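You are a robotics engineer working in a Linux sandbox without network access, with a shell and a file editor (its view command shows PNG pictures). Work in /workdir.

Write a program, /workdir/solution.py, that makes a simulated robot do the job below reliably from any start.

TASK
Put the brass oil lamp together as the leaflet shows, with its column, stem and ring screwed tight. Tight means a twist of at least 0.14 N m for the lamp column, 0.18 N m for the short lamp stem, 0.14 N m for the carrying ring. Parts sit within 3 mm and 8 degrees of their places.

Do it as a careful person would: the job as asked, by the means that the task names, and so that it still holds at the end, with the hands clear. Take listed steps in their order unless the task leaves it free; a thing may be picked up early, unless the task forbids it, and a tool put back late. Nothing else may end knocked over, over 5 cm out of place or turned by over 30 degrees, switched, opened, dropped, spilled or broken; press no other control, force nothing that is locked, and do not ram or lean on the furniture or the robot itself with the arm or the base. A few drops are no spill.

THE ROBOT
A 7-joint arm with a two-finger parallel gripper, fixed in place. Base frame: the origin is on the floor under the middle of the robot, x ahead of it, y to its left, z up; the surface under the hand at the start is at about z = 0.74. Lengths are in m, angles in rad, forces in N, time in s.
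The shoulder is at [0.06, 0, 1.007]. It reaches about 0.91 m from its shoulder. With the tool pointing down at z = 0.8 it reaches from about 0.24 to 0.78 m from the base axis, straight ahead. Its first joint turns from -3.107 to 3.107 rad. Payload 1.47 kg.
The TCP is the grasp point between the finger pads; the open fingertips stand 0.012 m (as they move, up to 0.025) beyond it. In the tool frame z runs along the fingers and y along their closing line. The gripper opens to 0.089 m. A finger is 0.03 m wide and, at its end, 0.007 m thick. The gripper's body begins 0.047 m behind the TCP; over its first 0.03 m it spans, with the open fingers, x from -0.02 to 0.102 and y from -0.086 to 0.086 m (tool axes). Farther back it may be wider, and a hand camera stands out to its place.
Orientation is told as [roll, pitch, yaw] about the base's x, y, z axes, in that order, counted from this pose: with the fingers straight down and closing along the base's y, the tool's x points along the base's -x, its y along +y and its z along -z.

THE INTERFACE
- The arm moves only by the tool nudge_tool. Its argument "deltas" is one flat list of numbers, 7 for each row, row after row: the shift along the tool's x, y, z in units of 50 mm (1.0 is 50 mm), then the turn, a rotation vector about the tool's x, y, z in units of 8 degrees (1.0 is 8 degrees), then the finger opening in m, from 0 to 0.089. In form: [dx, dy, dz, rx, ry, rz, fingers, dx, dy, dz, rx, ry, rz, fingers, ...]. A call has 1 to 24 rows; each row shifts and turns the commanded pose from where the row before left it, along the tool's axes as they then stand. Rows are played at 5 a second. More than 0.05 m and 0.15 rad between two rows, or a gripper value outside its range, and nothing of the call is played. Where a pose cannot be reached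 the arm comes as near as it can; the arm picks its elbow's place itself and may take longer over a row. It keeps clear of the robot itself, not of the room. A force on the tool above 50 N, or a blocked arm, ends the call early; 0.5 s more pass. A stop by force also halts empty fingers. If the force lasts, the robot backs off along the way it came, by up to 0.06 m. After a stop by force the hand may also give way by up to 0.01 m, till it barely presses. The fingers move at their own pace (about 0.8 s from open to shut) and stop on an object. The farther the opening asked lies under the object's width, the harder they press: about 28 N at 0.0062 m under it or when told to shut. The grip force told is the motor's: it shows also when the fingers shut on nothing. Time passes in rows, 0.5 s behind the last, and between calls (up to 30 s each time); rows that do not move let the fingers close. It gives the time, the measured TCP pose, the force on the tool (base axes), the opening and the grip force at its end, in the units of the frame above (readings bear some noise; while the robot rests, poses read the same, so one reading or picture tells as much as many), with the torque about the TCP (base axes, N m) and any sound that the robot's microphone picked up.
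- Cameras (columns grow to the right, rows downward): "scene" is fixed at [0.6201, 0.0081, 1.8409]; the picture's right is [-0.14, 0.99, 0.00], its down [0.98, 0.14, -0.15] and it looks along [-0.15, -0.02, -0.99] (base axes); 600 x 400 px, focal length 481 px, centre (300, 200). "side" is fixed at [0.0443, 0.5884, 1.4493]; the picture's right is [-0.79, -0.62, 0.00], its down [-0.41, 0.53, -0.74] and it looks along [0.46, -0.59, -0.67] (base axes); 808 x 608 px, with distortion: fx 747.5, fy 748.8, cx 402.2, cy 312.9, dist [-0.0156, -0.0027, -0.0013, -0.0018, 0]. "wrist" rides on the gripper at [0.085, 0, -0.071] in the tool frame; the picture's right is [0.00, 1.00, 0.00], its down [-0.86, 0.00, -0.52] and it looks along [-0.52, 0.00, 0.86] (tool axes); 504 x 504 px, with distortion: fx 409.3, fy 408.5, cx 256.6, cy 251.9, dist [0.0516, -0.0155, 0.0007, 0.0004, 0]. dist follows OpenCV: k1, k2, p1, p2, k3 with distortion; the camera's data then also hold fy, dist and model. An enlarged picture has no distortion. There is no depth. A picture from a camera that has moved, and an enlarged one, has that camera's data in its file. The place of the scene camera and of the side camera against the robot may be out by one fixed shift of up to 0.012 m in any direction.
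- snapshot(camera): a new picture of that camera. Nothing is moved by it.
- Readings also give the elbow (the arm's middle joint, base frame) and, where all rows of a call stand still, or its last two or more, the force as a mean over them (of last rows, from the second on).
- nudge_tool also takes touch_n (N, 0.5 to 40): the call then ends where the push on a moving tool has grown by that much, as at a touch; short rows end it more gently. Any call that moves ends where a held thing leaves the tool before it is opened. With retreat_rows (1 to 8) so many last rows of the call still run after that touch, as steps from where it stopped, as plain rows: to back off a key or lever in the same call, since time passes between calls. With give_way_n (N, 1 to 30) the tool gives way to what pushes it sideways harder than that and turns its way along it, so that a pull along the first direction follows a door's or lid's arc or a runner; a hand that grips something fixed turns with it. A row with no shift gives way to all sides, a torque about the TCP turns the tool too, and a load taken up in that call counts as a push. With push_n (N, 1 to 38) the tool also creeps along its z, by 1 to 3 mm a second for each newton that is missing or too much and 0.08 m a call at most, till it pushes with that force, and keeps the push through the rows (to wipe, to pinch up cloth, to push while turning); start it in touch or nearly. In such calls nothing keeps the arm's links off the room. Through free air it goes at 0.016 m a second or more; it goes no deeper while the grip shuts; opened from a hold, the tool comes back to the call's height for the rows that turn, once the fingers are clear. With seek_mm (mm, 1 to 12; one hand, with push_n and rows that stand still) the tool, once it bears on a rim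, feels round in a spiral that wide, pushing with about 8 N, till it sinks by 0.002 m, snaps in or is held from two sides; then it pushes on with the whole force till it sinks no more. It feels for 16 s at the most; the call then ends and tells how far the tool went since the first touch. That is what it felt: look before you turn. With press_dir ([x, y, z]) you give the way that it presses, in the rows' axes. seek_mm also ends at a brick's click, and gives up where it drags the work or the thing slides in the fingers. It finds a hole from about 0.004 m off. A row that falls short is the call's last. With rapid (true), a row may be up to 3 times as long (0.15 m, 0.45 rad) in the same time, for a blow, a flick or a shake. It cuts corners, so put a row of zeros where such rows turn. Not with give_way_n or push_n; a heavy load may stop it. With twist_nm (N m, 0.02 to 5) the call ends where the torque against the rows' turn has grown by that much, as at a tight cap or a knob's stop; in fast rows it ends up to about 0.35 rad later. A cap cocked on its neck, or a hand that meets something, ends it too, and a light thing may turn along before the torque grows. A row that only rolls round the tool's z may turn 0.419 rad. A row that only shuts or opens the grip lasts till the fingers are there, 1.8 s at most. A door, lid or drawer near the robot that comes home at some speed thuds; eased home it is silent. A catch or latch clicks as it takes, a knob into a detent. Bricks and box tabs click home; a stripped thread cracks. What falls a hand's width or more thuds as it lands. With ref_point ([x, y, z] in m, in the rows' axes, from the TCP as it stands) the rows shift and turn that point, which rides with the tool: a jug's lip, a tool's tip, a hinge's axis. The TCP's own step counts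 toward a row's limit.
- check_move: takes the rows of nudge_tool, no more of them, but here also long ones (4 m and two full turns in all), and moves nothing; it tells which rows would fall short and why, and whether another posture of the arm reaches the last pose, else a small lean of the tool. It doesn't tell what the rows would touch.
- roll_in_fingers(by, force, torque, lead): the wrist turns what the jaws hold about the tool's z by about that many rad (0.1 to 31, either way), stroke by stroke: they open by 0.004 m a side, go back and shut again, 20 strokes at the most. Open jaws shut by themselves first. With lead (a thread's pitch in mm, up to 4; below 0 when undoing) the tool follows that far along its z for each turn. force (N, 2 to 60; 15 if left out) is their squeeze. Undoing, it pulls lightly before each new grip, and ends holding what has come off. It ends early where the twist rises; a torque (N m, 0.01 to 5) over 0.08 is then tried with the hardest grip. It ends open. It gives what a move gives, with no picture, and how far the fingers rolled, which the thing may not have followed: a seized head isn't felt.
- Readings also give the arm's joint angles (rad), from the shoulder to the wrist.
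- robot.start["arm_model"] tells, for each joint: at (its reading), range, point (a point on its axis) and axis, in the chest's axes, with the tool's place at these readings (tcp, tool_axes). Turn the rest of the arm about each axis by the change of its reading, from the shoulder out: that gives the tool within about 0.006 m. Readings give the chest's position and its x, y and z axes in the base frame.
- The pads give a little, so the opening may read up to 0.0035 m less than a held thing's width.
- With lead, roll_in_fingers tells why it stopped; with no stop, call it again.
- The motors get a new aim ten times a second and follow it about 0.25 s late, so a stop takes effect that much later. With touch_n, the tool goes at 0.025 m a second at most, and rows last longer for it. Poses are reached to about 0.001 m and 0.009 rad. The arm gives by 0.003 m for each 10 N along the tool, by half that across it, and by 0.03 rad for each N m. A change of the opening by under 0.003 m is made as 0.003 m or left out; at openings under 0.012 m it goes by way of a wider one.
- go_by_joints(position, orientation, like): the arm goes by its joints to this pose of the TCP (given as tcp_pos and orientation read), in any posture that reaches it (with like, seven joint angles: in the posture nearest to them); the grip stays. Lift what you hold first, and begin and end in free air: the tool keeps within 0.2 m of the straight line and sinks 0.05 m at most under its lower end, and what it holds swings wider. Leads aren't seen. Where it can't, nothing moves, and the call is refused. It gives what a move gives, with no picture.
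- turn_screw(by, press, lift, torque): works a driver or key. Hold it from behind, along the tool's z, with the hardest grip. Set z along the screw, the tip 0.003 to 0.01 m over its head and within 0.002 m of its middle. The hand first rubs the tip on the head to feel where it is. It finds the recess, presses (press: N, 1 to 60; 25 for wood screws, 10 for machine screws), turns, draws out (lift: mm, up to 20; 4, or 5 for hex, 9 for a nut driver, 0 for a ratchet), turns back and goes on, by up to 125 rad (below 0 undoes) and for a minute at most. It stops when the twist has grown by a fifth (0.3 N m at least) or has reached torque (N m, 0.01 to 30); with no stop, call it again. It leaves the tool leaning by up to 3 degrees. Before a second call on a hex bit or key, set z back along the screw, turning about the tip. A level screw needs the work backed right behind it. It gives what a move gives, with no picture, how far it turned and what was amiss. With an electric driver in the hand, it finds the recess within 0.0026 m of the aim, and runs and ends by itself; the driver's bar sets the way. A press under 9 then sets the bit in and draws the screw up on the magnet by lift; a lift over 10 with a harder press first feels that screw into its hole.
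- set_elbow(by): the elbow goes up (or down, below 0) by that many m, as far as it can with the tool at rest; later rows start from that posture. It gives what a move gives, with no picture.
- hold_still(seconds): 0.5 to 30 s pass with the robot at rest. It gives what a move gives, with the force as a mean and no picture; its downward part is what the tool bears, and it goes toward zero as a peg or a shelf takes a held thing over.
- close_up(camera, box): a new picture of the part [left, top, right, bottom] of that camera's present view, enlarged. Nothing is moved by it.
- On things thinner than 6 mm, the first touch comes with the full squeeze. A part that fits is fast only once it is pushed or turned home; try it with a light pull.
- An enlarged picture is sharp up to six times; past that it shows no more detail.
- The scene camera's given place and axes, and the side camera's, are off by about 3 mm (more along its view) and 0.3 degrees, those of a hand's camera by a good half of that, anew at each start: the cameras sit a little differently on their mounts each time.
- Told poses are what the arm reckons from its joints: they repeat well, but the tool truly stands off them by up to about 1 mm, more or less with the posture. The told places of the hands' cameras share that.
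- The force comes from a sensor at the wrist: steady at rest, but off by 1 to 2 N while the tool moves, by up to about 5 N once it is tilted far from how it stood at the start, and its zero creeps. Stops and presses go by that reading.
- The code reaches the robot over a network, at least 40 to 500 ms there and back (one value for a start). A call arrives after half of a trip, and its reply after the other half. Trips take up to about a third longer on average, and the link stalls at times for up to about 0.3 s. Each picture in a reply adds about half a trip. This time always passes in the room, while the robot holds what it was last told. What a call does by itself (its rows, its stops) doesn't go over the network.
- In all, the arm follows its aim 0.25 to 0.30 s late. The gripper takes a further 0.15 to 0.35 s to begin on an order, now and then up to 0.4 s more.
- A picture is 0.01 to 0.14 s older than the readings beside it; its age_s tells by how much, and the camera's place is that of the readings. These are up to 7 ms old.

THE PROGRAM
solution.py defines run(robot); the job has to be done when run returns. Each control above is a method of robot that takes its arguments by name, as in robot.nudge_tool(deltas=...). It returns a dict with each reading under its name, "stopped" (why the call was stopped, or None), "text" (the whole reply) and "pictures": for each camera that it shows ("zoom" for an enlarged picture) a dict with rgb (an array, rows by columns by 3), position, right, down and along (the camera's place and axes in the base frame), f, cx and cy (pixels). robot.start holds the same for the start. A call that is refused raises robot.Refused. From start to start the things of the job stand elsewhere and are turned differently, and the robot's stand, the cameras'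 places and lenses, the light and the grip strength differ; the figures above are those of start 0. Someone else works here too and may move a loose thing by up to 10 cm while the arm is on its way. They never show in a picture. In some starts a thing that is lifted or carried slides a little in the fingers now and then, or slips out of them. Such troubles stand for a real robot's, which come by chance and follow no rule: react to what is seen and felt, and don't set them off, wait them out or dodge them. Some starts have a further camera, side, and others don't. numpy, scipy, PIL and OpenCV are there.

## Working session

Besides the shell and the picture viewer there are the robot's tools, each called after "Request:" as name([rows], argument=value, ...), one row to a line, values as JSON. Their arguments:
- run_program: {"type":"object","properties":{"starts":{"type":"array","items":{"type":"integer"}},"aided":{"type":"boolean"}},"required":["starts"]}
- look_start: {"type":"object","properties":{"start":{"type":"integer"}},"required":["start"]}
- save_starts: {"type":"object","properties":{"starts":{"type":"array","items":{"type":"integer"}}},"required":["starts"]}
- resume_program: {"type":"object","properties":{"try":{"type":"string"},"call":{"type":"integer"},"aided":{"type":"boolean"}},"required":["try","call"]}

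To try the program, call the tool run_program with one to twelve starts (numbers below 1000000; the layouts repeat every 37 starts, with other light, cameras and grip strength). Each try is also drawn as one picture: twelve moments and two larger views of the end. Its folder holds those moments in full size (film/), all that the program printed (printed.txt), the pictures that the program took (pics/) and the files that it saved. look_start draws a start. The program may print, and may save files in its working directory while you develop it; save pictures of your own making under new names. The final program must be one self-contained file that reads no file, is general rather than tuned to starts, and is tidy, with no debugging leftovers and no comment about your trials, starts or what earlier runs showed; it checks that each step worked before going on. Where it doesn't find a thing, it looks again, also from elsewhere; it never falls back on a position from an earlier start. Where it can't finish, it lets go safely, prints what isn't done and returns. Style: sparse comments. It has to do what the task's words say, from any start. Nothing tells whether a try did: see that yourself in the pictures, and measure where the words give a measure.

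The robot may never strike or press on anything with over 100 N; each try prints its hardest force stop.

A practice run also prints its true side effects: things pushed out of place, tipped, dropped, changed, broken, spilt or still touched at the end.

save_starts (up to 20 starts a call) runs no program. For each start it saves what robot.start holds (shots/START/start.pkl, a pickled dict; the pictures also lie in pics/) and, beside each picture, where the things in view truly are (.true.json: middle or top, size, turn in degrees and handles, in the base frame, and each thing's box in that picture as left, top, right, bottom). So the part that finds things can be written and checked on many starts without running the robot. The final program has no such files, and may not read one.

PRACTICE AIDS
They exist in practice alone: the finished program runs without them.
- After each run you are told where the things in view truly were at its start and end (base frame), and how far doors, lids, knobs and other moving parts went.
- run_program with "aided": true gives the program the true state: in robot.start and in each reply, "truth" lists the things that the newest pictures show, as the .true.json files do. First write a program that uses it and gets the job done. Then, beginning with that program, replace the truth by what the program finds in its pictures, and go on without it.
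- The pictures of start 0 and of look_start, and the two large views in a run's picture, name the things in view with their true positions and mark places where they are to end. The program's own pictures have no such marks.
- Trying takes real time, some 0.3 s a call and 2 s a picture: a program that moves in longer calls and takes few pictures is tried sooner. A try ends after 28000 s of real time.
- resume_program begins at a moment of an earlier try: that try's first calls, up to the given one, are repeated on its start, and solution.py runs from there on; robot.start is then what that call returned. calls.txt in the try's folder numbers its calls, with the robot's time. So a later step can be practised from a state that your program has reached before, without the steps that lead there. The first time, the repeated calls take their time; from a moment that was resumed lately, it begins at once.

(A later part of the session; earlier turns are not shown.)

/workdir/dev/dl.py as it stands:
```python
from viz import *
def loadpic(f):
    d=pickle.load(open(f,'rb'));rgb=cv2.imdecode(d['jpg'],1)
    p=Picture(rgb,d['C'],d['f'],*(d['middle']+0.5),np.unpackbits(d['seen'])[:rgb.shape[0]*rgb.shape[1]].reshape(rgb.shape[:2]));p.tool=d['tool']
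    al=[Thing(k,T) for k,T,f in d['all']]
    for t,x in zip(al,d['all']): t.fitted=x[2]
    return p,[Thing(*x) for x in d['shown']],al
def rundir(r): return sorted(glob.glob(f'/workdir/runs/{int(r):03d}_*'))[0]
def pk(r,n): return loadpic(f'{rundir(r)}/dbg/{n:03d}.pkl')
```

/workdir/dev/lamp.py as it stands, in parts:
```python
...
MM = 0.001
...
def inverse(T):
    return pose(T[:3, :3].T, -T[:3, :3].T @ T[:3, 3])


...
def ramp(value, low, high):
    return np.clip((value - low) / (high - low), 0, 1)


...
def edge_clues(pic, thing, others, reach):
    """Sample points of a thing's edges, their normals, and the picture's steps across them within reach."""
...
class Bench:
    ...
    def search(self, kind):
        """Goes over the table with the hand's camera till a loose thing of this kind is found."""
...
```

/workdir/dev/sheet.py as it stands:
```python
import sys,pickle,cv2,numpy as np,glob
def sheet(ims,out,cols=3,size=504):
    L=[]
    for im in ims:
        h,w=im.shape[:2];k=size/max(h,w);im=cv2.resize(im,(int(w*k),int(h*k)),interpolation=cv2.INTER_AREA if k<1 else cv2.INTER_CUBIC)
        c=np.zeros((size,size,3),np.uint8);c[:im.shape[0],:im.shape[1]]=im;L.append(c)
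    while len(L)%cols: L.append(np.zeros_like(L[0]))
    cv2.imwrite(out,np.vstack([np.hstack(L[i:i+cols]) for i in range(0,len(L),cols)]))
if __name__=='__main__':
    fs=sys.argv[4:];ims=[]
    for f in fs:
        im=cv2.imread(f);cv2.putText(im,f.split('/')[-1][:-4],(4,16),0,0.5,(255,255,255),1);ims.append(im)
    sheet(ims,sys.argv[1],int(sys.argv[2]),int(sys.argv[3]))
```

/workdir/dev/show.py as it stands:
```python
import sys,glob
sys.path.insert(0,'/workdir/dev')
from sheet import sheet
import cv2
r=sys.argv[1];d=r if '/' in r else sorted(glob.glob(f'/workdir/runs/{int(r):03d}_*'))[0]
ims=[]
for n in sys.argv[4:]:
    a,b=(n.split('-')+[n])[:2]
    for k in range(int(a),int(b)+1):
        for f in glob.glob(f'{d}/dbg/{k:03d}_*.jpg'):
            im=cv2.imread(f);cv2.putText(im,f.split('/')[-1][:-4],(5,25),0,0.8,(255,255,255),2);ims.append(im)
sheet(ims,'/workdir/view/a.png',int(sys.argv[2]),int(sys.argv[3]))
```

```bash
cd /workdir; cat > dev/log.sh <<'E'
#!/bin/bash
# usage: log.sh run [from-time] [to-time]
d=$(ls -d /workdir/runs/$(printf %03d $1)_*); awk -v a=${2:-0} -v b=${3:-1e9} '($1+0>=a && $1+0<=b) || $1+0==0' $d/printed.txt | grep -v -- ' -- $' | grep -v 'stopped: stopped in row .*\(force on the tool changed\|torque grew\)' | sed 's/  */ /g; s/\[ /[/g; s/ \]/]/g' | cut -c1-200
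E
chmod +x dev/log.sh; dev/log.sh 23
```

```text
 99.3 c66 twist 5.498 5.495 [0.07 0.04 0.02] [-1.2 -3.2 1.9] [472. -73.1 856.] 0.0316 2.798 
 112.5 c71 twist 5.606 5.608 [0.1 0.01 0.02] [-0.6 -0.3 2.9] [471.5 -73.2 855.1] 0.032 2.805 
 123.7 c76 twist 5.589 5.591 [-0.21 -0.07 0.02] [0.1 -0.2 3.2] [471.1 -73. 853.7] 0.0316 2.801 
 133.5 c81 twist 5.606 1.935 [0.09 -0.04 -0.18] [-0.3 -0.7 0.7] [471.8 -72.6 854.1] 0.0309 -0.862 
 140.9 c87 twist 0.8 0.03998 [0.05 -0.05 -0.14] [0.2 -0.9 0.6] [472.5 -72.3 853.6] 0.0309 -0.817 
 148.7 c93 track 0.8658 [-0.332 -0.451 0.] 
 148.7 c94 sits column 0.9319 [0.624 0.418 1.168] [0.184 -0.078 0.] #9
 151.8 c97 locate font 0.9208 [0.405 0.129 0.758] 0.02475 #10
 151.8 c97 plan font 0.6383 0 
 155.6 c100 pick font 0.9033 [0.045 0.074 0.16] lean 10.28 [0. 0.014] 0.08 [0.073 0.03 0.211 2.463 0.168 0.785 -2.512] #11
 161.2 c103 shut 0.0796 27.9 [0. -0.9 0.6] [-0.424 -0.026 -0.971] 
 162.9 c105 hold font 0.9336 0.9336 [-0.215 0.183 0.294] [0.028 0.027 0.03] 0.0796 #12
 166.5 c109 hold font 0.8709 0.8709 [0.01 0.02 -0.06] [-0.013 0.022 -0.055] 0.0796 #13
 168.3 c112 hold font 0.874 0.874 [-0.034 0.022 0.014] [-0.085 -0.087 0.005] 0.0796 #14
 168.3 c112 target 0.8397 [0.514 0.277 0.491] [-0. 0. -0.] [-0.22 -0.136 -0.037 2.285 0.199 1.009 -1.676] #15
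 174.1 c115 sink 0.015 54.13 [0. -0.3 -1.7] [0.06 0.01 -0.02] 
 179.3 c116 sink 0.05613 -0.06737 [-0.3 -0.1 1.7] [0.02 0.04 0.01] 
 185.2 c120 track 0.8244 [0.69 -0.165 0.] 
 185.2 c120 font turned 0.9016 -0.1345 0 
 185.2 c121 sits font 0.8811 [-0.024 0.207 0.483] [-0.065 0.125 -0.012] #16
 188.5 c124 locate lid 0.9584 [0.452 0.349 0.751] 0.01661 #17
 188.5 c124 plan lid 0.6138 0 
 192.3 c127 pick lid 0.9764 [0.058 -0.111 0.79] lean 0.1694 [0. 0.008] 0.024 [0.738 0.368 -0.01 2. 0.003 0.777 -1.627] #18
 197.5 c130 shut 0.0221 27.5 [-0.3 -0.2 0.3] [0.684 -0.476 0.175] 
 199.3 c132 hold lid 0.9835 0.9835 [-0.962 -0.031 0.812] [0.12 -0.022 0.001] 0.0221 #19
 202.5 c136 hold lid 0.9571 0.9571 [-0.188 -0.015 0.132] [0.024 -0.046 -0.] 0.0221 #20
 204.2 c139 hold lid 0.9184 0.9184 [-0.01 0.004 0.018] [-0.01 0.005 0.] 0.0221 #21
 204.2 c139 target 0.7309 [-2.201 1.006 0.587] [0. 0. 0.] [-0.166 -0.147 -0.01 2.269 0.002 1.014 -1.749] #22
 208.3 c142 sink 0.015 31.88 [-0.2 0.2 0.6] [-0.01 0.02 0.] 
 212.5 c143 stopped: stopped in row 2: it sank and bears again, or is held from two sides; the commanded pose i [-0.3 0. 0.8] [0.03 0.05 0.] 
 212.5 c143 SEEK -0.4246 [-0.612 2.024 0.433] 
 217.7 c147 track 0.8721 [-0.255 -0.309 0.] 
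 217.7 c147 font turned 0.8033 -0.06432 0 
 217.7 c148 sits lid 0.8797 [0.12 0.346 0.342] [-0.051 0.144 0.] #23
 221.5 c151 locate stem 1 [0.587 -0.455 0.754] 88.03 #24
 221.5 c151 plan stem 1.812 3 
 224.4 c154 pick stem 0.9953 [-0.014 -0.032 -0.19] lean 18.04 [-0.004 0.008] 0.027 [-0.672 0.696 -0.037 1.599 -0.031 0.534 0.138] #25
 229.8 c157 shut 0.0269 28.1 [0.5 -0.7 0.8] [-0.588 0.117 0.526] 
 231.6 c159 hold stem 0.9136 0.9136 [0.002 0.084 -0.39] [-0.005 0.365 0.013] 0.0269 #26
 239.0 c165 hold stem 0.9467 0.9467 [0. 0.016 0.033] [-0. 0.061 0.006] 0.0269 #27
 240.6 c168 hold stem 0.9528 0.9528 [-0.008 -0.001 0.021] [0.002 0.018 -0.003] 0.0269 #28
 240.6 c168 target 0.5902 [0.45 0.154 0.719] [-0. -0. -0.] [-0.541 0.738 0.012 1.36 0.578 2.136 0.531] #29
 245.8 c171 sink 0.01225 0.06648 [-2.3 -0.3 1.4] [-0.07 0. -0.04] 
 265.2 c181 twist 5.507 5.509 [0.02 -0.02 -0.03] [1.3 2.1 2.2] [472.5 -72.8 933.3] 0.0265 2.77 
 277.2 c186 twist 5.551 5.554 [0.02 0. 0.03] [-0.7 2.6 0.4] [472.1 -73. 931.3] 0.0265 2.752 
 288.4 c191 twist 5.549 5.552 [0.01 -0.04 0.02] [1.9 2.4 2.] [472.6 -73.1 930.8] 0.0269 2.747 
 298.0 c196 twist 5.544 2.34 [-0.02 -0.05 -0.11] [0.1 0.4 0.4] [471.5 -73. 930.4] 0.0258 -0.421 
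 309.3 c202 twist 0.8 0.2942 [-0.01 -0.02 -0.19] [0.5 0.1 0.4] [472.3 -73.2 930.2] 0.0258 -0.129 
 315.5 c207 track 0.874 [-1.16 0.439 0.] 
 315.5 c207 font turned 0.8933 -6.737 0 
 315.5 c208 sits stem 0.8526 [0.716 -0.136 0.543] [0.053 -0.121 -0.] #30
 319.8 c211 locate ring 0.9224 [0.341 -0.364 0.749] 97.2 #31
 319.8 c211 plan ring 3.063 13 
 326.2 c214 pick ring 0.9676 [0.095 -0.087 0.003] lean 7.453 [0.008 0.005] 0.0475 [-0.822 0.283 -0.052 2.131 -0.08 0.833 -0.438] #32
 331.7 c217 shut 0.0479 27.6 [0. 0. 0.4] [-0.289 0.443 -0.37] 
 333.5 c219 hold ring 0.9851 0.9851 [0.448 -0.099 -0.142] [0.234 0.229 -0.085] 0.0479 #33
 340.0 c224 hold ring 0.9927 0.9927 [0.081 0.033 -0.409] [0.228 0.635 -0.009] 0.0479 #34
 341.6 c227 hold ring 0.9966 0.9966 [0.029 0.024 -0.047] [0.101 0.08 -0.002] 0.0479 #35
 341.6 c227 target 0.8133 [1.442 0.404 0.523] [-0. -0.001 -0.] [-0.813 0.354 0.002 2.066 1.127 1.915 -2.505] #36
 347.1 c230 sink 0.01275 0.5596 [-0.4 -0.4 0.7] [-0.08 -0.01 -0.04] 
 364.3 c240 twist -1.362 -0.102 [0.02 -0.05 0.01] [-0.4 -0.2 0.4] [471.8 -73.1 997.8] 0.0075 -0.017 
 367.1 c241 twist 2.817 2.817 [0.02 0.27 -0.01] [-2.4 0.1 0.7] [471.2 -73.2 997.5] 0.0075 2.768 
 376.7 c246 twist 3.135 3.138 [0.05 0.03 0.02] [-3.6 -1.6 1.2] [471.3 -73. 996.3] 0.0075 2.761 
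 387.3 c251 twist 3.139 3.143 [0.04 -0.06 0.02] [-3.3 -1.3 0.9] [471.2 -72.9 995.8] 0.0075 2.763 
 396.9 c256 twist 3.146 3.153 [0.02 0.26 0.02] [-2.3 -0.7 1.1] [471.1 -73.2 995.5] 0.0075 2.772 
 406.7 c261 twist 3.132 3.14 [0.06 -0.06 0.02] [-3.6 -0.8 0.9] [471.2 -73. 994.8] 0.0075 2.763 
 416.7 c266 twist 3.14 3.077 [0.03 -0.01 -0.11] [-0.1 1. 0.2] [471.9 -73.1 994.3] 0.0075 2.693 
 429.8 c272 twist 0.8 0.2932 [0.01 -0.07 -0.16] [0.2 -0.2 0.6] [472.7 -73.1 994.2] 0.0075 -0.119 
 436.3 c277 track 0.8868 [0.043 -0.049 0.] 
 436.3 c277 font turned 0.8987 0.8641 0 
 436.3 c278 sits ring 0.9662 [0.192 0.026 0.448] [0.182 0.069 2.426] #37
 440.3 c281 locate wick holder 0.9664 [0.425 0.269 0.759] 0.0562 #38
 440.3 c281 plan wick holder 1.419 13 
 444.3 c284 pick wick holder 0.9781 [0.052 0.131 0.394] lean 0.2879 [0. 0.008] 0.015 [0.541 0.157 0.096 2.29 -0.023 0.689 -2.229] #39
 449.4 c287 shut 0.0143 27.7 [-0.2 -0.5 0.2] [-0.035 0.029 -0.247] 
 451.2 c289 hold wick holder 0.8663 0.8663 [-0.176 0.06 0.236] [0.135 -0.087 0.001] 0.0143 #40
 453.8 c292 hold wick holder 0.5607 0.7616 [0.57 -0.239 0.075] [-1.365 -10.908 -0.124] 0.0143 #41
 453.8 c292 SETBACK the wick holder has shifted in the fingers 
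 464.6 c297 put down wick holder [0.62 -0.109 0.758] 
 470.1 c302 locate wick holder 0.9062 [0.595 -0.015 0.759] 0.03879 #42
 470.1 c302 plan wick holder 2.068 13 
 476.3 c305 pick wick holder 0.9783 [-0.007 -0.032 0.451] lean 10.17 [0. 0.007] 0.015 [-0.003 0.543 -0.028 1.681 0.01 1.093 -0.031] #43
 481.3 c308 shut 0.015 28 [-0.4 -0.7 0.3] [-0.708 -0.26 -0.109] 
 483.1 c310 hold wick holder 0.6954 0.7817 [3.283 0.118 0.349] [-0.071 -44.612 -0.017] 0.015 #44
 491.8 c315 put down wick holder [0.682 0.098 0.758] 
 496.8 c320 locate wick holder 0.937 [0.62 0.043 0.759] 0.03952 #45
 496.8 c320 plan wick holder 1.319 13 
 500.3 c323 pick wick holder 0.9248 [-0.028 0.104 1.105] lean 0.144 [0. 0.008] 0.015 [0.065 0.468 0.014 1.836 -0.003 0.838 0.344] #46
 505.6 c326 shut 0.015 27.5 [-0.3 -0.1 -0.1] [-0.815 1.125 -0.371] 
 507.4 c328 hold wick holder 0.8822 0.8822 [0.03 -0.047 0.618] [-0.234 -0.148 -0.] 0.015 #47
 509.9 c332 hold wick holder 0.7871 0.7871 [-0.09 0.032 0.108] [-0.108 0.073 -0.001] 0.015 #48
 511.6 c335 hold wick holder 0.6825 0.8567 [3.31 -0.03 -2.871] [-0.027 -18.767 -0.029] 0.015 #49
 511.6 c335 SETBACK the wick holder has shifted in the fingers 
 521.0 c340 put down wick holder [0.568 0.044 0.758] 
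 526.4 c346 locate wick holder 0.3712 [0.579 0.038 0.758] 0.02893 #50
 526.4 c346 SETBACK the wick holder cannot be made out 
 528.0 c348 doubtful [('wick holder', 0.54, array([0.623, -0.119, 0.758])), ('wick holder', 0.86, array([0.625, -0.133, 0.748])), ('wick holder', 0.89, array([0.586, 0.031, 0.748]))] #51
 528.0 c349 locate wick holder 0.9942 [0.625 -0.132 0.748] 89.18 #52
 528.0 c349 plan wick holder inf 0 
 528.0 c349 plan wick holder 3.052 7 
 532.9 c352 pick wick holder 0.9889 [0.101 0.038 -0.257] lean 9.238 [-0.008 0.005] 0.015 [-0.314 0.602 0.037 1.632 0.143 0.995 -2.185] #53
 537.9 c355 shut 0.0143 27.9 [-0.3 -0.5 0.1] [-0.059 -0.483 -0.331] 
 539.7 c357 hold wick holder 0.9381 0.9381 [-0.145 0.042 0.02] [0.03 0.498 -0.182] 0.0143 #54
 547.5 c361 put down wick holder [0.624 0.089 0.747] 
 552.3 c365 doubtful [('wick holder', 0.55, array([0.676, 0.095, 0.759])), ('wick holder', 0.7, array([0.672, 0.098, 0.748]))] #55
 552.3 c366 locate wick holder 0.9464 [0.587 0.032 0.748] 89.54 #56
 552.3 c366 plan wick holder 3.186 13 
 560.4 c371 pick wick holder 0.9501 [0.177 0.283 -0.57] lean 0.5622 [0.008 0.007] 0.015 [0.021 0.405 0.031 1.97 -0.023 0.757 -2.471] #57
 565.3 c374 shut 0.0143 28.6 [-0.5 -0.3 0.3] [0.466 -0.208 0.047] 
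 567.1 c376 hold wick holder 0.8837 0.8837 [-0.165 -0.051 -0.333] [-0. 0.339 -0.04] 0.0143 #58
 575.4 c382 hold wick holder 0.4686 0.7508 [-2.803 -0.015 2.896] [0.007 2.77 0.126] 0.0143 #59
 575.4 c382 SETBACK the wick holder has shifted in the fingers 
 587.1 c386 put down wick holder [0.679 -0.122 0.747] 
 592.2 c391 locate wick holder 0.9581 [0.624 0.088 0.748] 90.11 #60
 592.2 c391 plan wick holder 3.085 11 
 595.8 c394 pick wick holder 0.9704 [-0.03 0.153 0.505] lean 0.4392 [0.008 0.007] 0.015 [0.155 0.483 0. 1.843 -0.007 0.815 -0.082] #61
 600.7 c397 shut 0.0143 27.8 [-0.4 0. 0.3] [0.032 0.174 0.126] 
 602.5 c399 hold wick holder 0.9599 0.9599 [0.411 0.075 0.275] [-0. 0.254 -0.193] 0.0143 #62
 609.6 c405 hold wick holder 0.459 0.7734 [-2.597 0.021 2.42] [-0.025 14.095 -0.149] 0.0143 #63
 609.6 c405 SETBACK the wick holder has shifted in the fingers 
 621.2 c411 put down wick holder [0.568 0.044 0.747] 
 626.9 c417 locate wick holder 0.9391 [0.57 0.045 0.748] 89.85 #64
 626.9 c417 plan wick holder 4.554 10 
 635.7 c422 pick wick holder 0.9584 [-0.01 -0.007 1.307] lean 0.2152 [-0.011 0.005] 0.015 [0.374 0.328 -0.3 2.105 0.141 0.733 2.8] #65
 640.8 c425 shut 0.0143 27.9 [0.1 -0.3 0.4] [-0.047 -0.318 -0.185] 
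 642.6 c427 hold wick holder 0.8896 0.8896 [-0.193 -0.011 0.53] [-0. 0.241 -0.179] 0.0143 #66
 647.5 c432 hold wick holder 0.9342 0.9342 [-0.262 0.002 0.247] [0. -0.016 -0.056] 0.0143 #67
 649.2 c435 hold wick holder 0.9355 0.9355 [-0.167 -0.008 0.132] [0. -0.174 -0.023] 0.0143 #68
 649.2 c435 target 0.8323 [1.164 0.512 0.645] [0.018 0.289 -0.127] [0.574 0.819 -0.141 1.559 -0.674 2.152 2.604] #69
 655.0 c438 sink 0.015 -0.2672 [-0.4 -0.1 1.7] [0. 0.04 0.01] 
 659.4 c442 track 0.8849 [0.652 -0.422 0.] 
 659.4 c442 font turned 0.8238 -0.1728 0 
 659.4 c443 sits wick holder 0.9558 [-1.092 0.312 1.208] [-0.18 -0.089 0.] #70
 661.8 c446 locate wick holder 0.9505 [0.636 -0.01 0.758] 0.153 #71
 661.8 c446 plan wick holder 1.532 13 
 665.5 c449 pick wick holder 0.9513 [0.03 -0. 0.712] lean 0.1458 [0. 0.008] 0.015 [0. 0.51 -0.019 1.766 0.009 0.862 2.332] #72
 670.4 c452 shut 0.015 28.2 [-0.2 -0.2 0.5] [-0.491 -0.052 -0.111] 
 672.2 c454 hold wick holder 0.8825 0.8825 [-0.528 0.09 0.004] [0.017 -0.073 0.] 0.015 #73
 674.8 c458 hold wick holder 0.8969 0.8969 [-0.146 0.005 0.148] [-0.012 0.096 -0.] 0.015 #74
 676.6 c461 hold wick holder 0.8276 0.8276 [-0.048 -0.026 0.073] [-0.023 0.081 0.001] 0.015 #75
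 676.6 c461 target 0.8353 [0.492 0.71 0.249] [-0.116 -0.009 0.457] [-0.028 0.096 -0.063 2.077 0.007 0.962 2.119] #76
 682.5 c464 sink 0.015 0.1352 [-1.2 -0.4 2.4] [0.06 -0.04 -0.02] 
 689.5 c469 track 0.9268 [-0.332 0.742 0.] 
 689.5 c469 font turned 0.8231 0.2094 0 
 689.5 c470 sits wick holder 0.9728 [-0.546 -0.136 -0.887] [0.065 0.053 -0.] #77
 693.0 c473 locate wick holder 0.9831 [0.672 0.098 0.749] 90.36 #78
 693.0 c473 plan wick holder 2.938 12 
 696.5 c476 pick wick holder 0.9788 [-0.008 0.109 0.186] lean 0.2943 [0.008 0.007] 0.015 [0.155 0.627 0.005 1.611 -0.005 0.897 0.14] #79
 701.9 c479 shut 0.015 27.8 [0.1 -0.1 0.2] [-0.158 0.464 -0.237] 
 703.7 c481 hold wick holder 0.9282 0.9282 [0.351 -0.056 0.345] [0.002 0.156 -0.229] 0.015 #80
 711.9 c487 hold wick holder 0.6202 0.7978 [0.236 0.142 -0.159] [0.021 21.795 -0.282] 0.015 #81
 711.9 c487 SETBACK the wick holder has shifted in the fingers 
 725.8 c493 put down wick holder [0.568 0.044 0.747] 
 733.5 c500 locate wick holder 0.9737 [0.567 0.043 0.748] 90.32 #82
 733.5 c500 plan wick holder 4.59 10 
 739.4 c505 pick wick holder 0.9777 [-0.006 0.048 0.111] lean 0.5491 [0.008 0.007] 0.015 [0.086 0.304 -0.005 2.126 0.016 0.705 -0.091] #83
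 744.5 c508 shut 0.0143 27.5 [-0.4 -0.5 0.1] [-0.206 -0.714 0.236] 
 746.4 c510 hold wick holder 0.9522 0.9522 [0.302 -0.081 0.097] [0. 0.035 0.001] 0.0143 #84
 755.0 c516 hold wick holder 0.5652 0.7884 [-0.303 -0.134 0.443] [0.018 7.73 0.13] 0.0143 #85
 755.0 c516 SETBACK the wick holder has shifted in the fingers 
 757.5 c519 hold wick holder 0.6897 0.8528 [1.217 0.061 -1.371] [-0.007 14.196 0.244] 0.0143 #86
 757.5 c519 SETBACK the wick holder has shifted in the fingers 
 770.1 c525 put down wick holder [0.569 0.045 0.747] 
 777.1 c532 locate wick holder 0.9817 [0.682 -0.123 0.748] 89.95 #87
 777.1 c532 plan wick holder inf 0 
 777.1 c532 plan wick holder inf 0 
 777.1 c532 SETBACK the wick holder cannot be taken where it lies 
 781.3 c537 locate wick holder 0.9718 [0.568 0.045 0.748] 90.22 #88
 781.3 c537 plan wick holder 4.28 13 
 788.8 c541 pick wick holder 0.9519 [-0.042 -0.2 0.22] lean 0.2519 [-0.008 0.007] 0.015 [-0.195 0.326 0.298 2.11 -0.148 0.723 -2.752] #89
 794.0 c544 shut 0.0143 28.1 [-0.5 -0.1 0.1] [1.253 0.415 -0.07] 
 795.8 c546 hold wick holder 0.871 0.871 [-0.435 0.133 -0.1] [-0. 0.23 0.044] 0.0143 #90
 802.5 c552 hold wick holder 0.6437 0.7546 [0.151 -0.039 -1.866] [0.054 24.157 0.222] 0.0143 #91
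 802.5 c552 SETBACK the wick holder has shifted in the fingers 
 810.7 c556 put down wick holder [0.63 -0.029 0.758] 
 815.9 c561 locate wick holder 0.3854 [0.632 -0.019 0.759] 0.03189 #92
 815.9 c561 SETBACK the wick holder cannot be made out 
 817.6 c563 doubtful [('wick holder', 0.85, array([0.626, -0.008, 0.748]))] #93
 817.6 c564 locate wick holder 0.98 [0.681 -0.123 0.748] 89.83 #94
 817.6 c564 plan wick holder 6.096 0 
 821.4 c567 pick wick holder 0.9533 [0.008 -0.063 0.574] lean 0.385 [-0.008 0.007] 0.015 [-0.532 0.738 0.45 1.499 -0.365 0.993 -2.936] #95
 826.5 c570 shut 0.0143 27.7 [-0.1 -0.4 0.3] [0.834 -0.571 0.451] 
 828.3 c572 hold wick holder 0.7669 0.7669 [-0.249 0.058 0.211] [-0.002 0.244 -0.116] 0.0143 #96
 835.4 c578 hold wick holder 0.6791 0.7748 [0.839 0.006 -2.386] [0.041 24.371 0.138] 0.0143 #97
 835.4 c578 SETBACK the wick holder has shifted in the fingers 
 850.8 c584 put down wick holder [0.619 -0.108 0.758] 
 855.5 c588 doubtful [('wick holder', 0.54, array([0.619, -0.108, 0.758])), ('wick holder', 0.83, array([0.611, -0.129, 0.748]))] #98
 855.5 c589 locate wick holder 0.9827 [0.611 -0.129 0.748] 88.13 #99
 855.5 c589 plan wick holder 4.564 0 
 869.3 c595 pick wick holder 0.8556 [-0.101 0.394 3.385] lean 48.13 [-0.011 0.004] 0.015 [-0.546 0.686 -0.066 1.691 0.93 1.225 -2.347] #100
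 874.6 c598 shut 0.015 27.9 [-0.2 -0.5 0.3] [-0.332 0.899 0.008] 
 876.4 c600 hold wick holder 0.8887 0.8887 [-0.577 0.348 1.16] [-0.522 0.106 0.439] 0.015 #101
 880.9 c604 hold wick holder 0.7674 0.7674 [-0.47 0.053 0.566] [-0.21 0.431 0.175] 0.015 #102
 882.5 c607 hold wick holder 0.6597 0.6597 [-0.187 -0.015 0.21] [-0.042 0.218 0.032] 0.015 #103
 882.5 c607 target 0.7067 [0.576 -0.576 0.815] [-0.127 -0.095 -0.029] [-0.34 0.78 -0.002 1.107 0.045 1.965 0.019] #104
 888.9 c610 sink 0.015 0.3086 [0.1 -0.5 2.9] [0.09 0.1 -0.03] 
 893.8 c614 track 0.8767 [-0.505 0.139 0.] 
 893.8 c614 font turned 0.8654 -0.04205 0 
 893.8 c615 sits wick holder 0.9923 [0.172 0.408 -0.088] [0.134 -0.026 -0.] #105
 898.1 c618 locate wick holder 0.9773 [0.627 -0.008 0.748] 89.8 #106
 898.1 c618 plan wick holder 3.065 12 
 901.8 c621 pick wick holder 0.9296 [0.258 0.003 -0.839] lean 0.2421 [-0.008 0.007] 0.015 [0.021 0.494 -0.023 1.826 0.021 0.822 -1.733] #107
 906.9 c624 shut 0.0143 28.2 [-0.7 -0.3 1.4] [-0.046 -0.483 -0.223] 
 908.7 c626 hold wick holder 0.8597 0.8597 [-0.127 0.032 -0.082] [-0.001 0.475 -0.111] 0.0143 #108
 917.0 c632 hold wick holder 0.8986 0.8986 [-0.038 0.061 0.033] [-0.002 0.13 -0.087] 0.0143 #109
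 918.6 c635 hold wick holder 0.8958 0.8958 [-0.003 0.013 -0.006] [-0.002 -0.041 -0.067] 0.0143 #110
 918.6 c635 target 0.8973 [1.185 0.101 -0.025] [0.201 -0.124 -0.135] [-0.906 0.709 0.103 1.754 0.689 2.075 -2.672] #111
 924.8 c638 sink 0.015 0.1644 [-0.1 -0.4 0.9] [-0.08 0.03 -0.09] 
 929.2 c642 track 0.9009 [1.338 0.775 0.] 
 929.2 c642 font turned 0.9012 0.01568 0 
 929.2 c643 sits wick holder 0.9551 [-1.798 -0.15 0.219] [-0.113 -0.166 0.] #112
 931.6 c646 locate shade 0.9815 [0.455 -0.234 0.793] 0.03644 #113
 931.6 c646 plan shade 1.437 5 
 937.1 c649 pick shade 0.9618 [0.46 0.287 0.903] lean 20.06 [-0.004 0.008] 0.002 [-0.663 0.361 0.033 1.773 0.145 1.323 0.398] #114
 942.1 c652 shut 0.002 23.9 [-0.2 0. 0.1] [-0.805 0.235 0.523] 
 943.9 c654 hold shade 0.9927 0.9927 [-0.108 0.071 0.34] [-0.006 -0.08 -0.028] 0.002 #115
 947.0 c658 hold shade 0.9819 0.9819 [-0.019 0.032 0.502] [0.046 -0.187 -0.129] 0.002 #116
 948.7 c661 hold shade 0.9053 0.9053 [-0.22 0.014 0.236] [-0.008 0.225 0.064] 0.002 #117
 948.7 c661 target 0.6531 [-0.765 -1.165 -0.149] [0.029 0.035 -0.067] [-0.316 0.105 -0.026 1.854 0.016 1.522 0.024] #118
 954.7 c664 sink 0.015 5.927 [-0.5 -0.3 -0.6] [0.04 -0.07 -0.02] 
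 956.6 c665 sink 0.007927 2.127 [-0.8 -0.5 0.3] [0.1 -0.06 -0.05] 
 957.9 c666 sink 0.004127 2.127 [-0.5 -0.5 0.4] [0.08 -0.07 -0.04] 
 959.2 c667 sink 0.004127 2.127 [-0.9 -0.3 0.5] [0.07 -0.08 -0.04] 
 963.6 c671 track 0.8396 [-0.889 -0.707 0.] 
 963.6 c671 font turned 0.9115 0.1723 0 
 963.6 c672 sits shade 0.9003 [0.656 0.731 2.112] [0.049 -0.244 0.147] #119
 966.5 c675 locate shade 0.9645 [0.496 -0.314 0.794] 0.115 #120
 966.5 c675 plan shade 1.37 5 
 971.3 c678 pick shade 0.9963 [0.5 0.307 1.003] lean 20.21 [-0.004 0.008] 0.002 [-0.698 0.66 -0.003 1.307 0.133 1.503 0.344] #121
 976.3 c681 shut 0.002 23.9 [-0.3 0. 0.1] [0.119 0.182 -0.492] 
 978.1 c683 hold shade 0.979 0.979 [-0.162 -0.093 0.564] [-0.18 -0.059 -0.107] 0.002 #122
 986.3 c688 hold shade 0.9871 0.9871 [-0.158 -0.007 0.333] [-0.084 0.166 -0.042] 0.002 #123
 987.9 c691 hold shade 0.9667 0.9667 [-0.052 -0.025 0.206] [-0.069 0.132 0.115] 0.002 #124
 987.9 c691 target 0.8086 [0.464 -0.538 0.77] [0.207 0.049 0.084] [0.077 -0.368 -0.044 2.489 -0.23 0.717 -2.587] #125
 993.8 c694 sink 0.015 5.703 [0.9 -1.7 0.3] [-0.11 -0.19 0.] 
 995.9 c695 sink 0.007703 1.338 [0.1 -0.7 0.7] [-0.02 -0.14 -0.01] 
1000.4 c699 track 0.9196 [0.705 -0.461 0.] 
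1000.4 c699 font turned 0.8921 0.2264 0 
1000.4 c700 sits shade 0.9549 [0.004 0.39 1.354] [-0.357 0.456 -0.301] #126
None
```

```bash
cd /workdir; python3 dev/show.py 23 5 380 40 41 44 48 49 58 59 62 63 81 85 91 97 22 29
```

```text
(no output)
```

View /workdir/view/a.png

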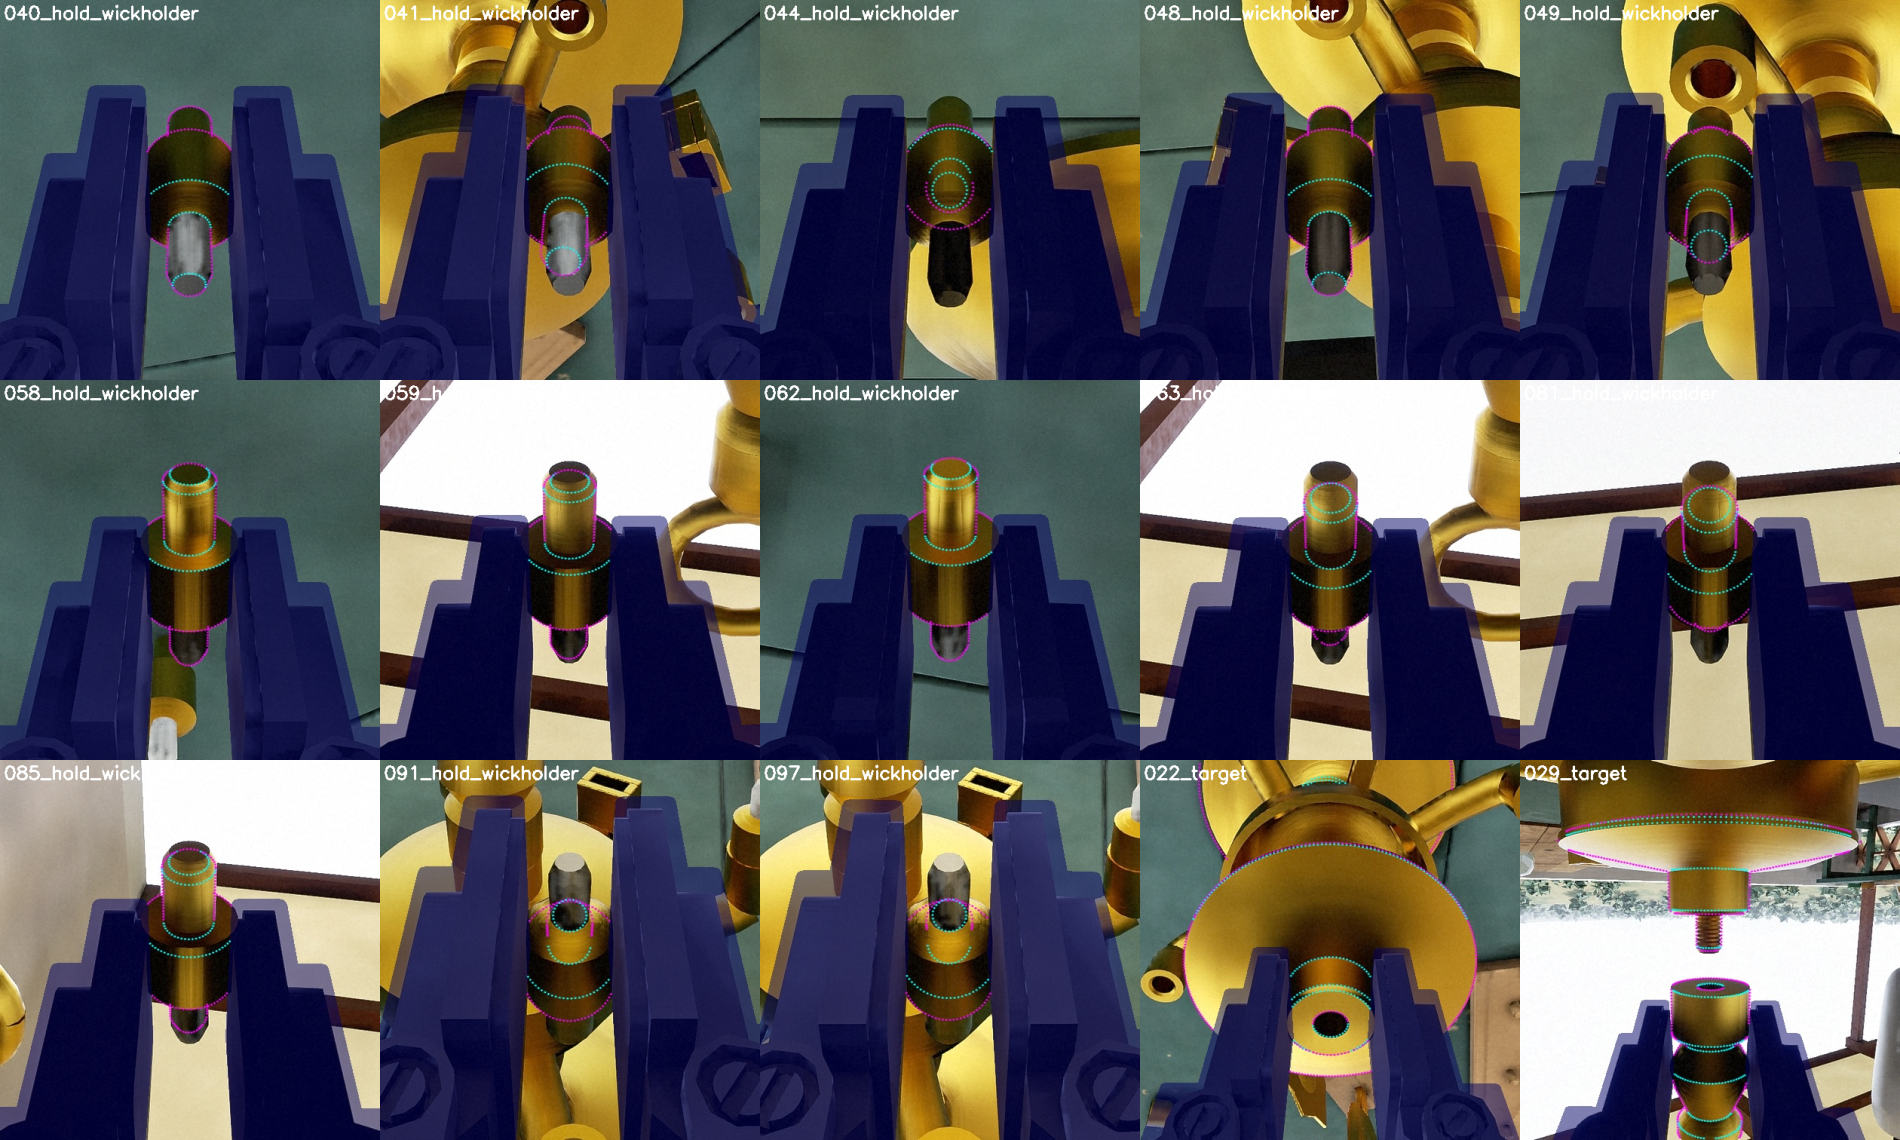

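```bash
cd /workdir/dev; cat > holdset.py <<'E'
from dl import *
import re
def collect(runs):
    """(pic, thing at its true pose, others, tag) for hold pictures, while no alarm has spoilt the chain"""
    out=[]
    for r in runs:
        d=rundir(r);ok=False;hold=None
        for line in open(d+'/printed.txt'):
            if ' shut ' in line: ok=True;hold=None
            m=re.search(r' hold ([a-z ]+?) ([0-9.]+|nan) ([0-9.]+|nan) .*#(\d+)',line)
            if m and ok:
                p,sh,al=pk(r,int(m[4]));kind=m[1]
                t=min((t for t in al if t.kind==kind),key=lambda t:np.linalg.norm(t.centre-p.tool[:3,3]))
                if m[2]==m[3]: t.T=sh[0].T;hold=inverse(p.tool)@t.T
                elif hold is not None: t.T=p.tool@hold
                out.append((p,t,[o for o in al if o is not t],f'{r}#{m[4]}'))
    return out
E
cat > thold.py <<'E'
from holdset import *
S=collect([23])
print(len(S))
def hits(pic,t,others):
    c=edge_clues(pic,t,others,1.5*MM)
    _,_,rim,places,strength,pixel=c
    near=abs(places)<max(0.5*MM*t.shape.step**0.7,1.2*pixel)
    return ramp((strength*near).max(1),0.03,0.2),rim
for p,t,o,tag in S:
    h,rim=hits(p,t,o);print(tag,t.kind,len(h),rim.sum(),h[rim].mean().round(2),h[~rim].mean().round(2),end=' | ')
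E
python3 thold.py
```

```text
50
23#12 font 491 362 0.93 0.99 | 23#13 font 491 361 0.87 0.99 | 23#14 font 491 361 0.87 0.99 | 23#19 lid 432 239 0.98 0.99 | 23#20 lid 431 239 0.96 0.99 | 23#21 lid 431 239 0.92 0.97 | 23#26 stem 385 212 0.91 0.9 | 23#27 stem 385 213 0.95 0.83 | 23#28 stem 385 213 0.95 0.83 | 23#33 ring 352 301 0.99 0.68 | 23#34 ring 347 296 0.99 0.6 | 23#35 ring 346 295 1.0 0.64 | 23#40 wick holder 185 126 0.87 0.93 | 23#41 wick holder 184 125 0.54 0.93 | 23#44 wick holder 197 135 0.68 0.92 | 23#47 wick holder 191 130 0.88 0.98 | 23#48 wick holder 192 131 0.79 0.89 | 23#49 wick holder 192 131 0.69 0.97 | 23#54 wick holder 230 141 0.94 0.93 | 23#58 wick holder 225 135 0.88 0.9 | 23#59 wick holder 225 135 0.46 0.91 | 23#62 wick holder 226 135 0.96 0.89 | 23#63 wick holder 226 135 0.41 0.9 | 23#66 wick holder 193 132 0.89 0.93 | 23#67 wick holder 193 132 0.93 1.0 | 23#68 wick holder 193 132 0.94 0.98 | 23#73 wick holder 195 133 0.88 0.98 | 23#74 wick holder 195 133 0.9 0.98 | 23#75 wick holder 191 130 0.83 0.98 | 23#80 wick holder 233 140 0.93 0.89 | 23#81 wick holder 233 140 0.62 0.93 | 23#84 wick holder 225 135 0.95 0.85 | 23#85 wick holder 225 135 0.5 0.91 | 23#86 wick holder 226 136 0.69 0.9 | 23#90 wick holder 186 127 0.87 0.99 | 23#91 wick holder 187 128 0.63 1.0 | 23#96 wick holder 188 129 0.77 0.99 | 23#97 wick holder 187 128 0.66 1.0 | 23#101 wick holder 207 146 0.89 0.73 | 23#102 wick holder 211 150 0.77 0.83 | 23#103 wick holder 211 150 0.66 0.84 | 23#108 wick holder 188 129 0.86 1.0 | 23#109 wick holder 187 128 0.9 1.0 | 23#110 wick holder 187 128 0.9 1.0 | 23#115 shade 157 151 0.99 0.64 | 23#116 shade 158 152 0.98 0.8 | 23#117 shade 157 151 0.91 0.83 | 23#122 shade 154 148 0.98 0.6 | 23#123 shade 154 148 0.99 0.87 | 23#124 shade 154 148 0.97 0.85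 | 
```

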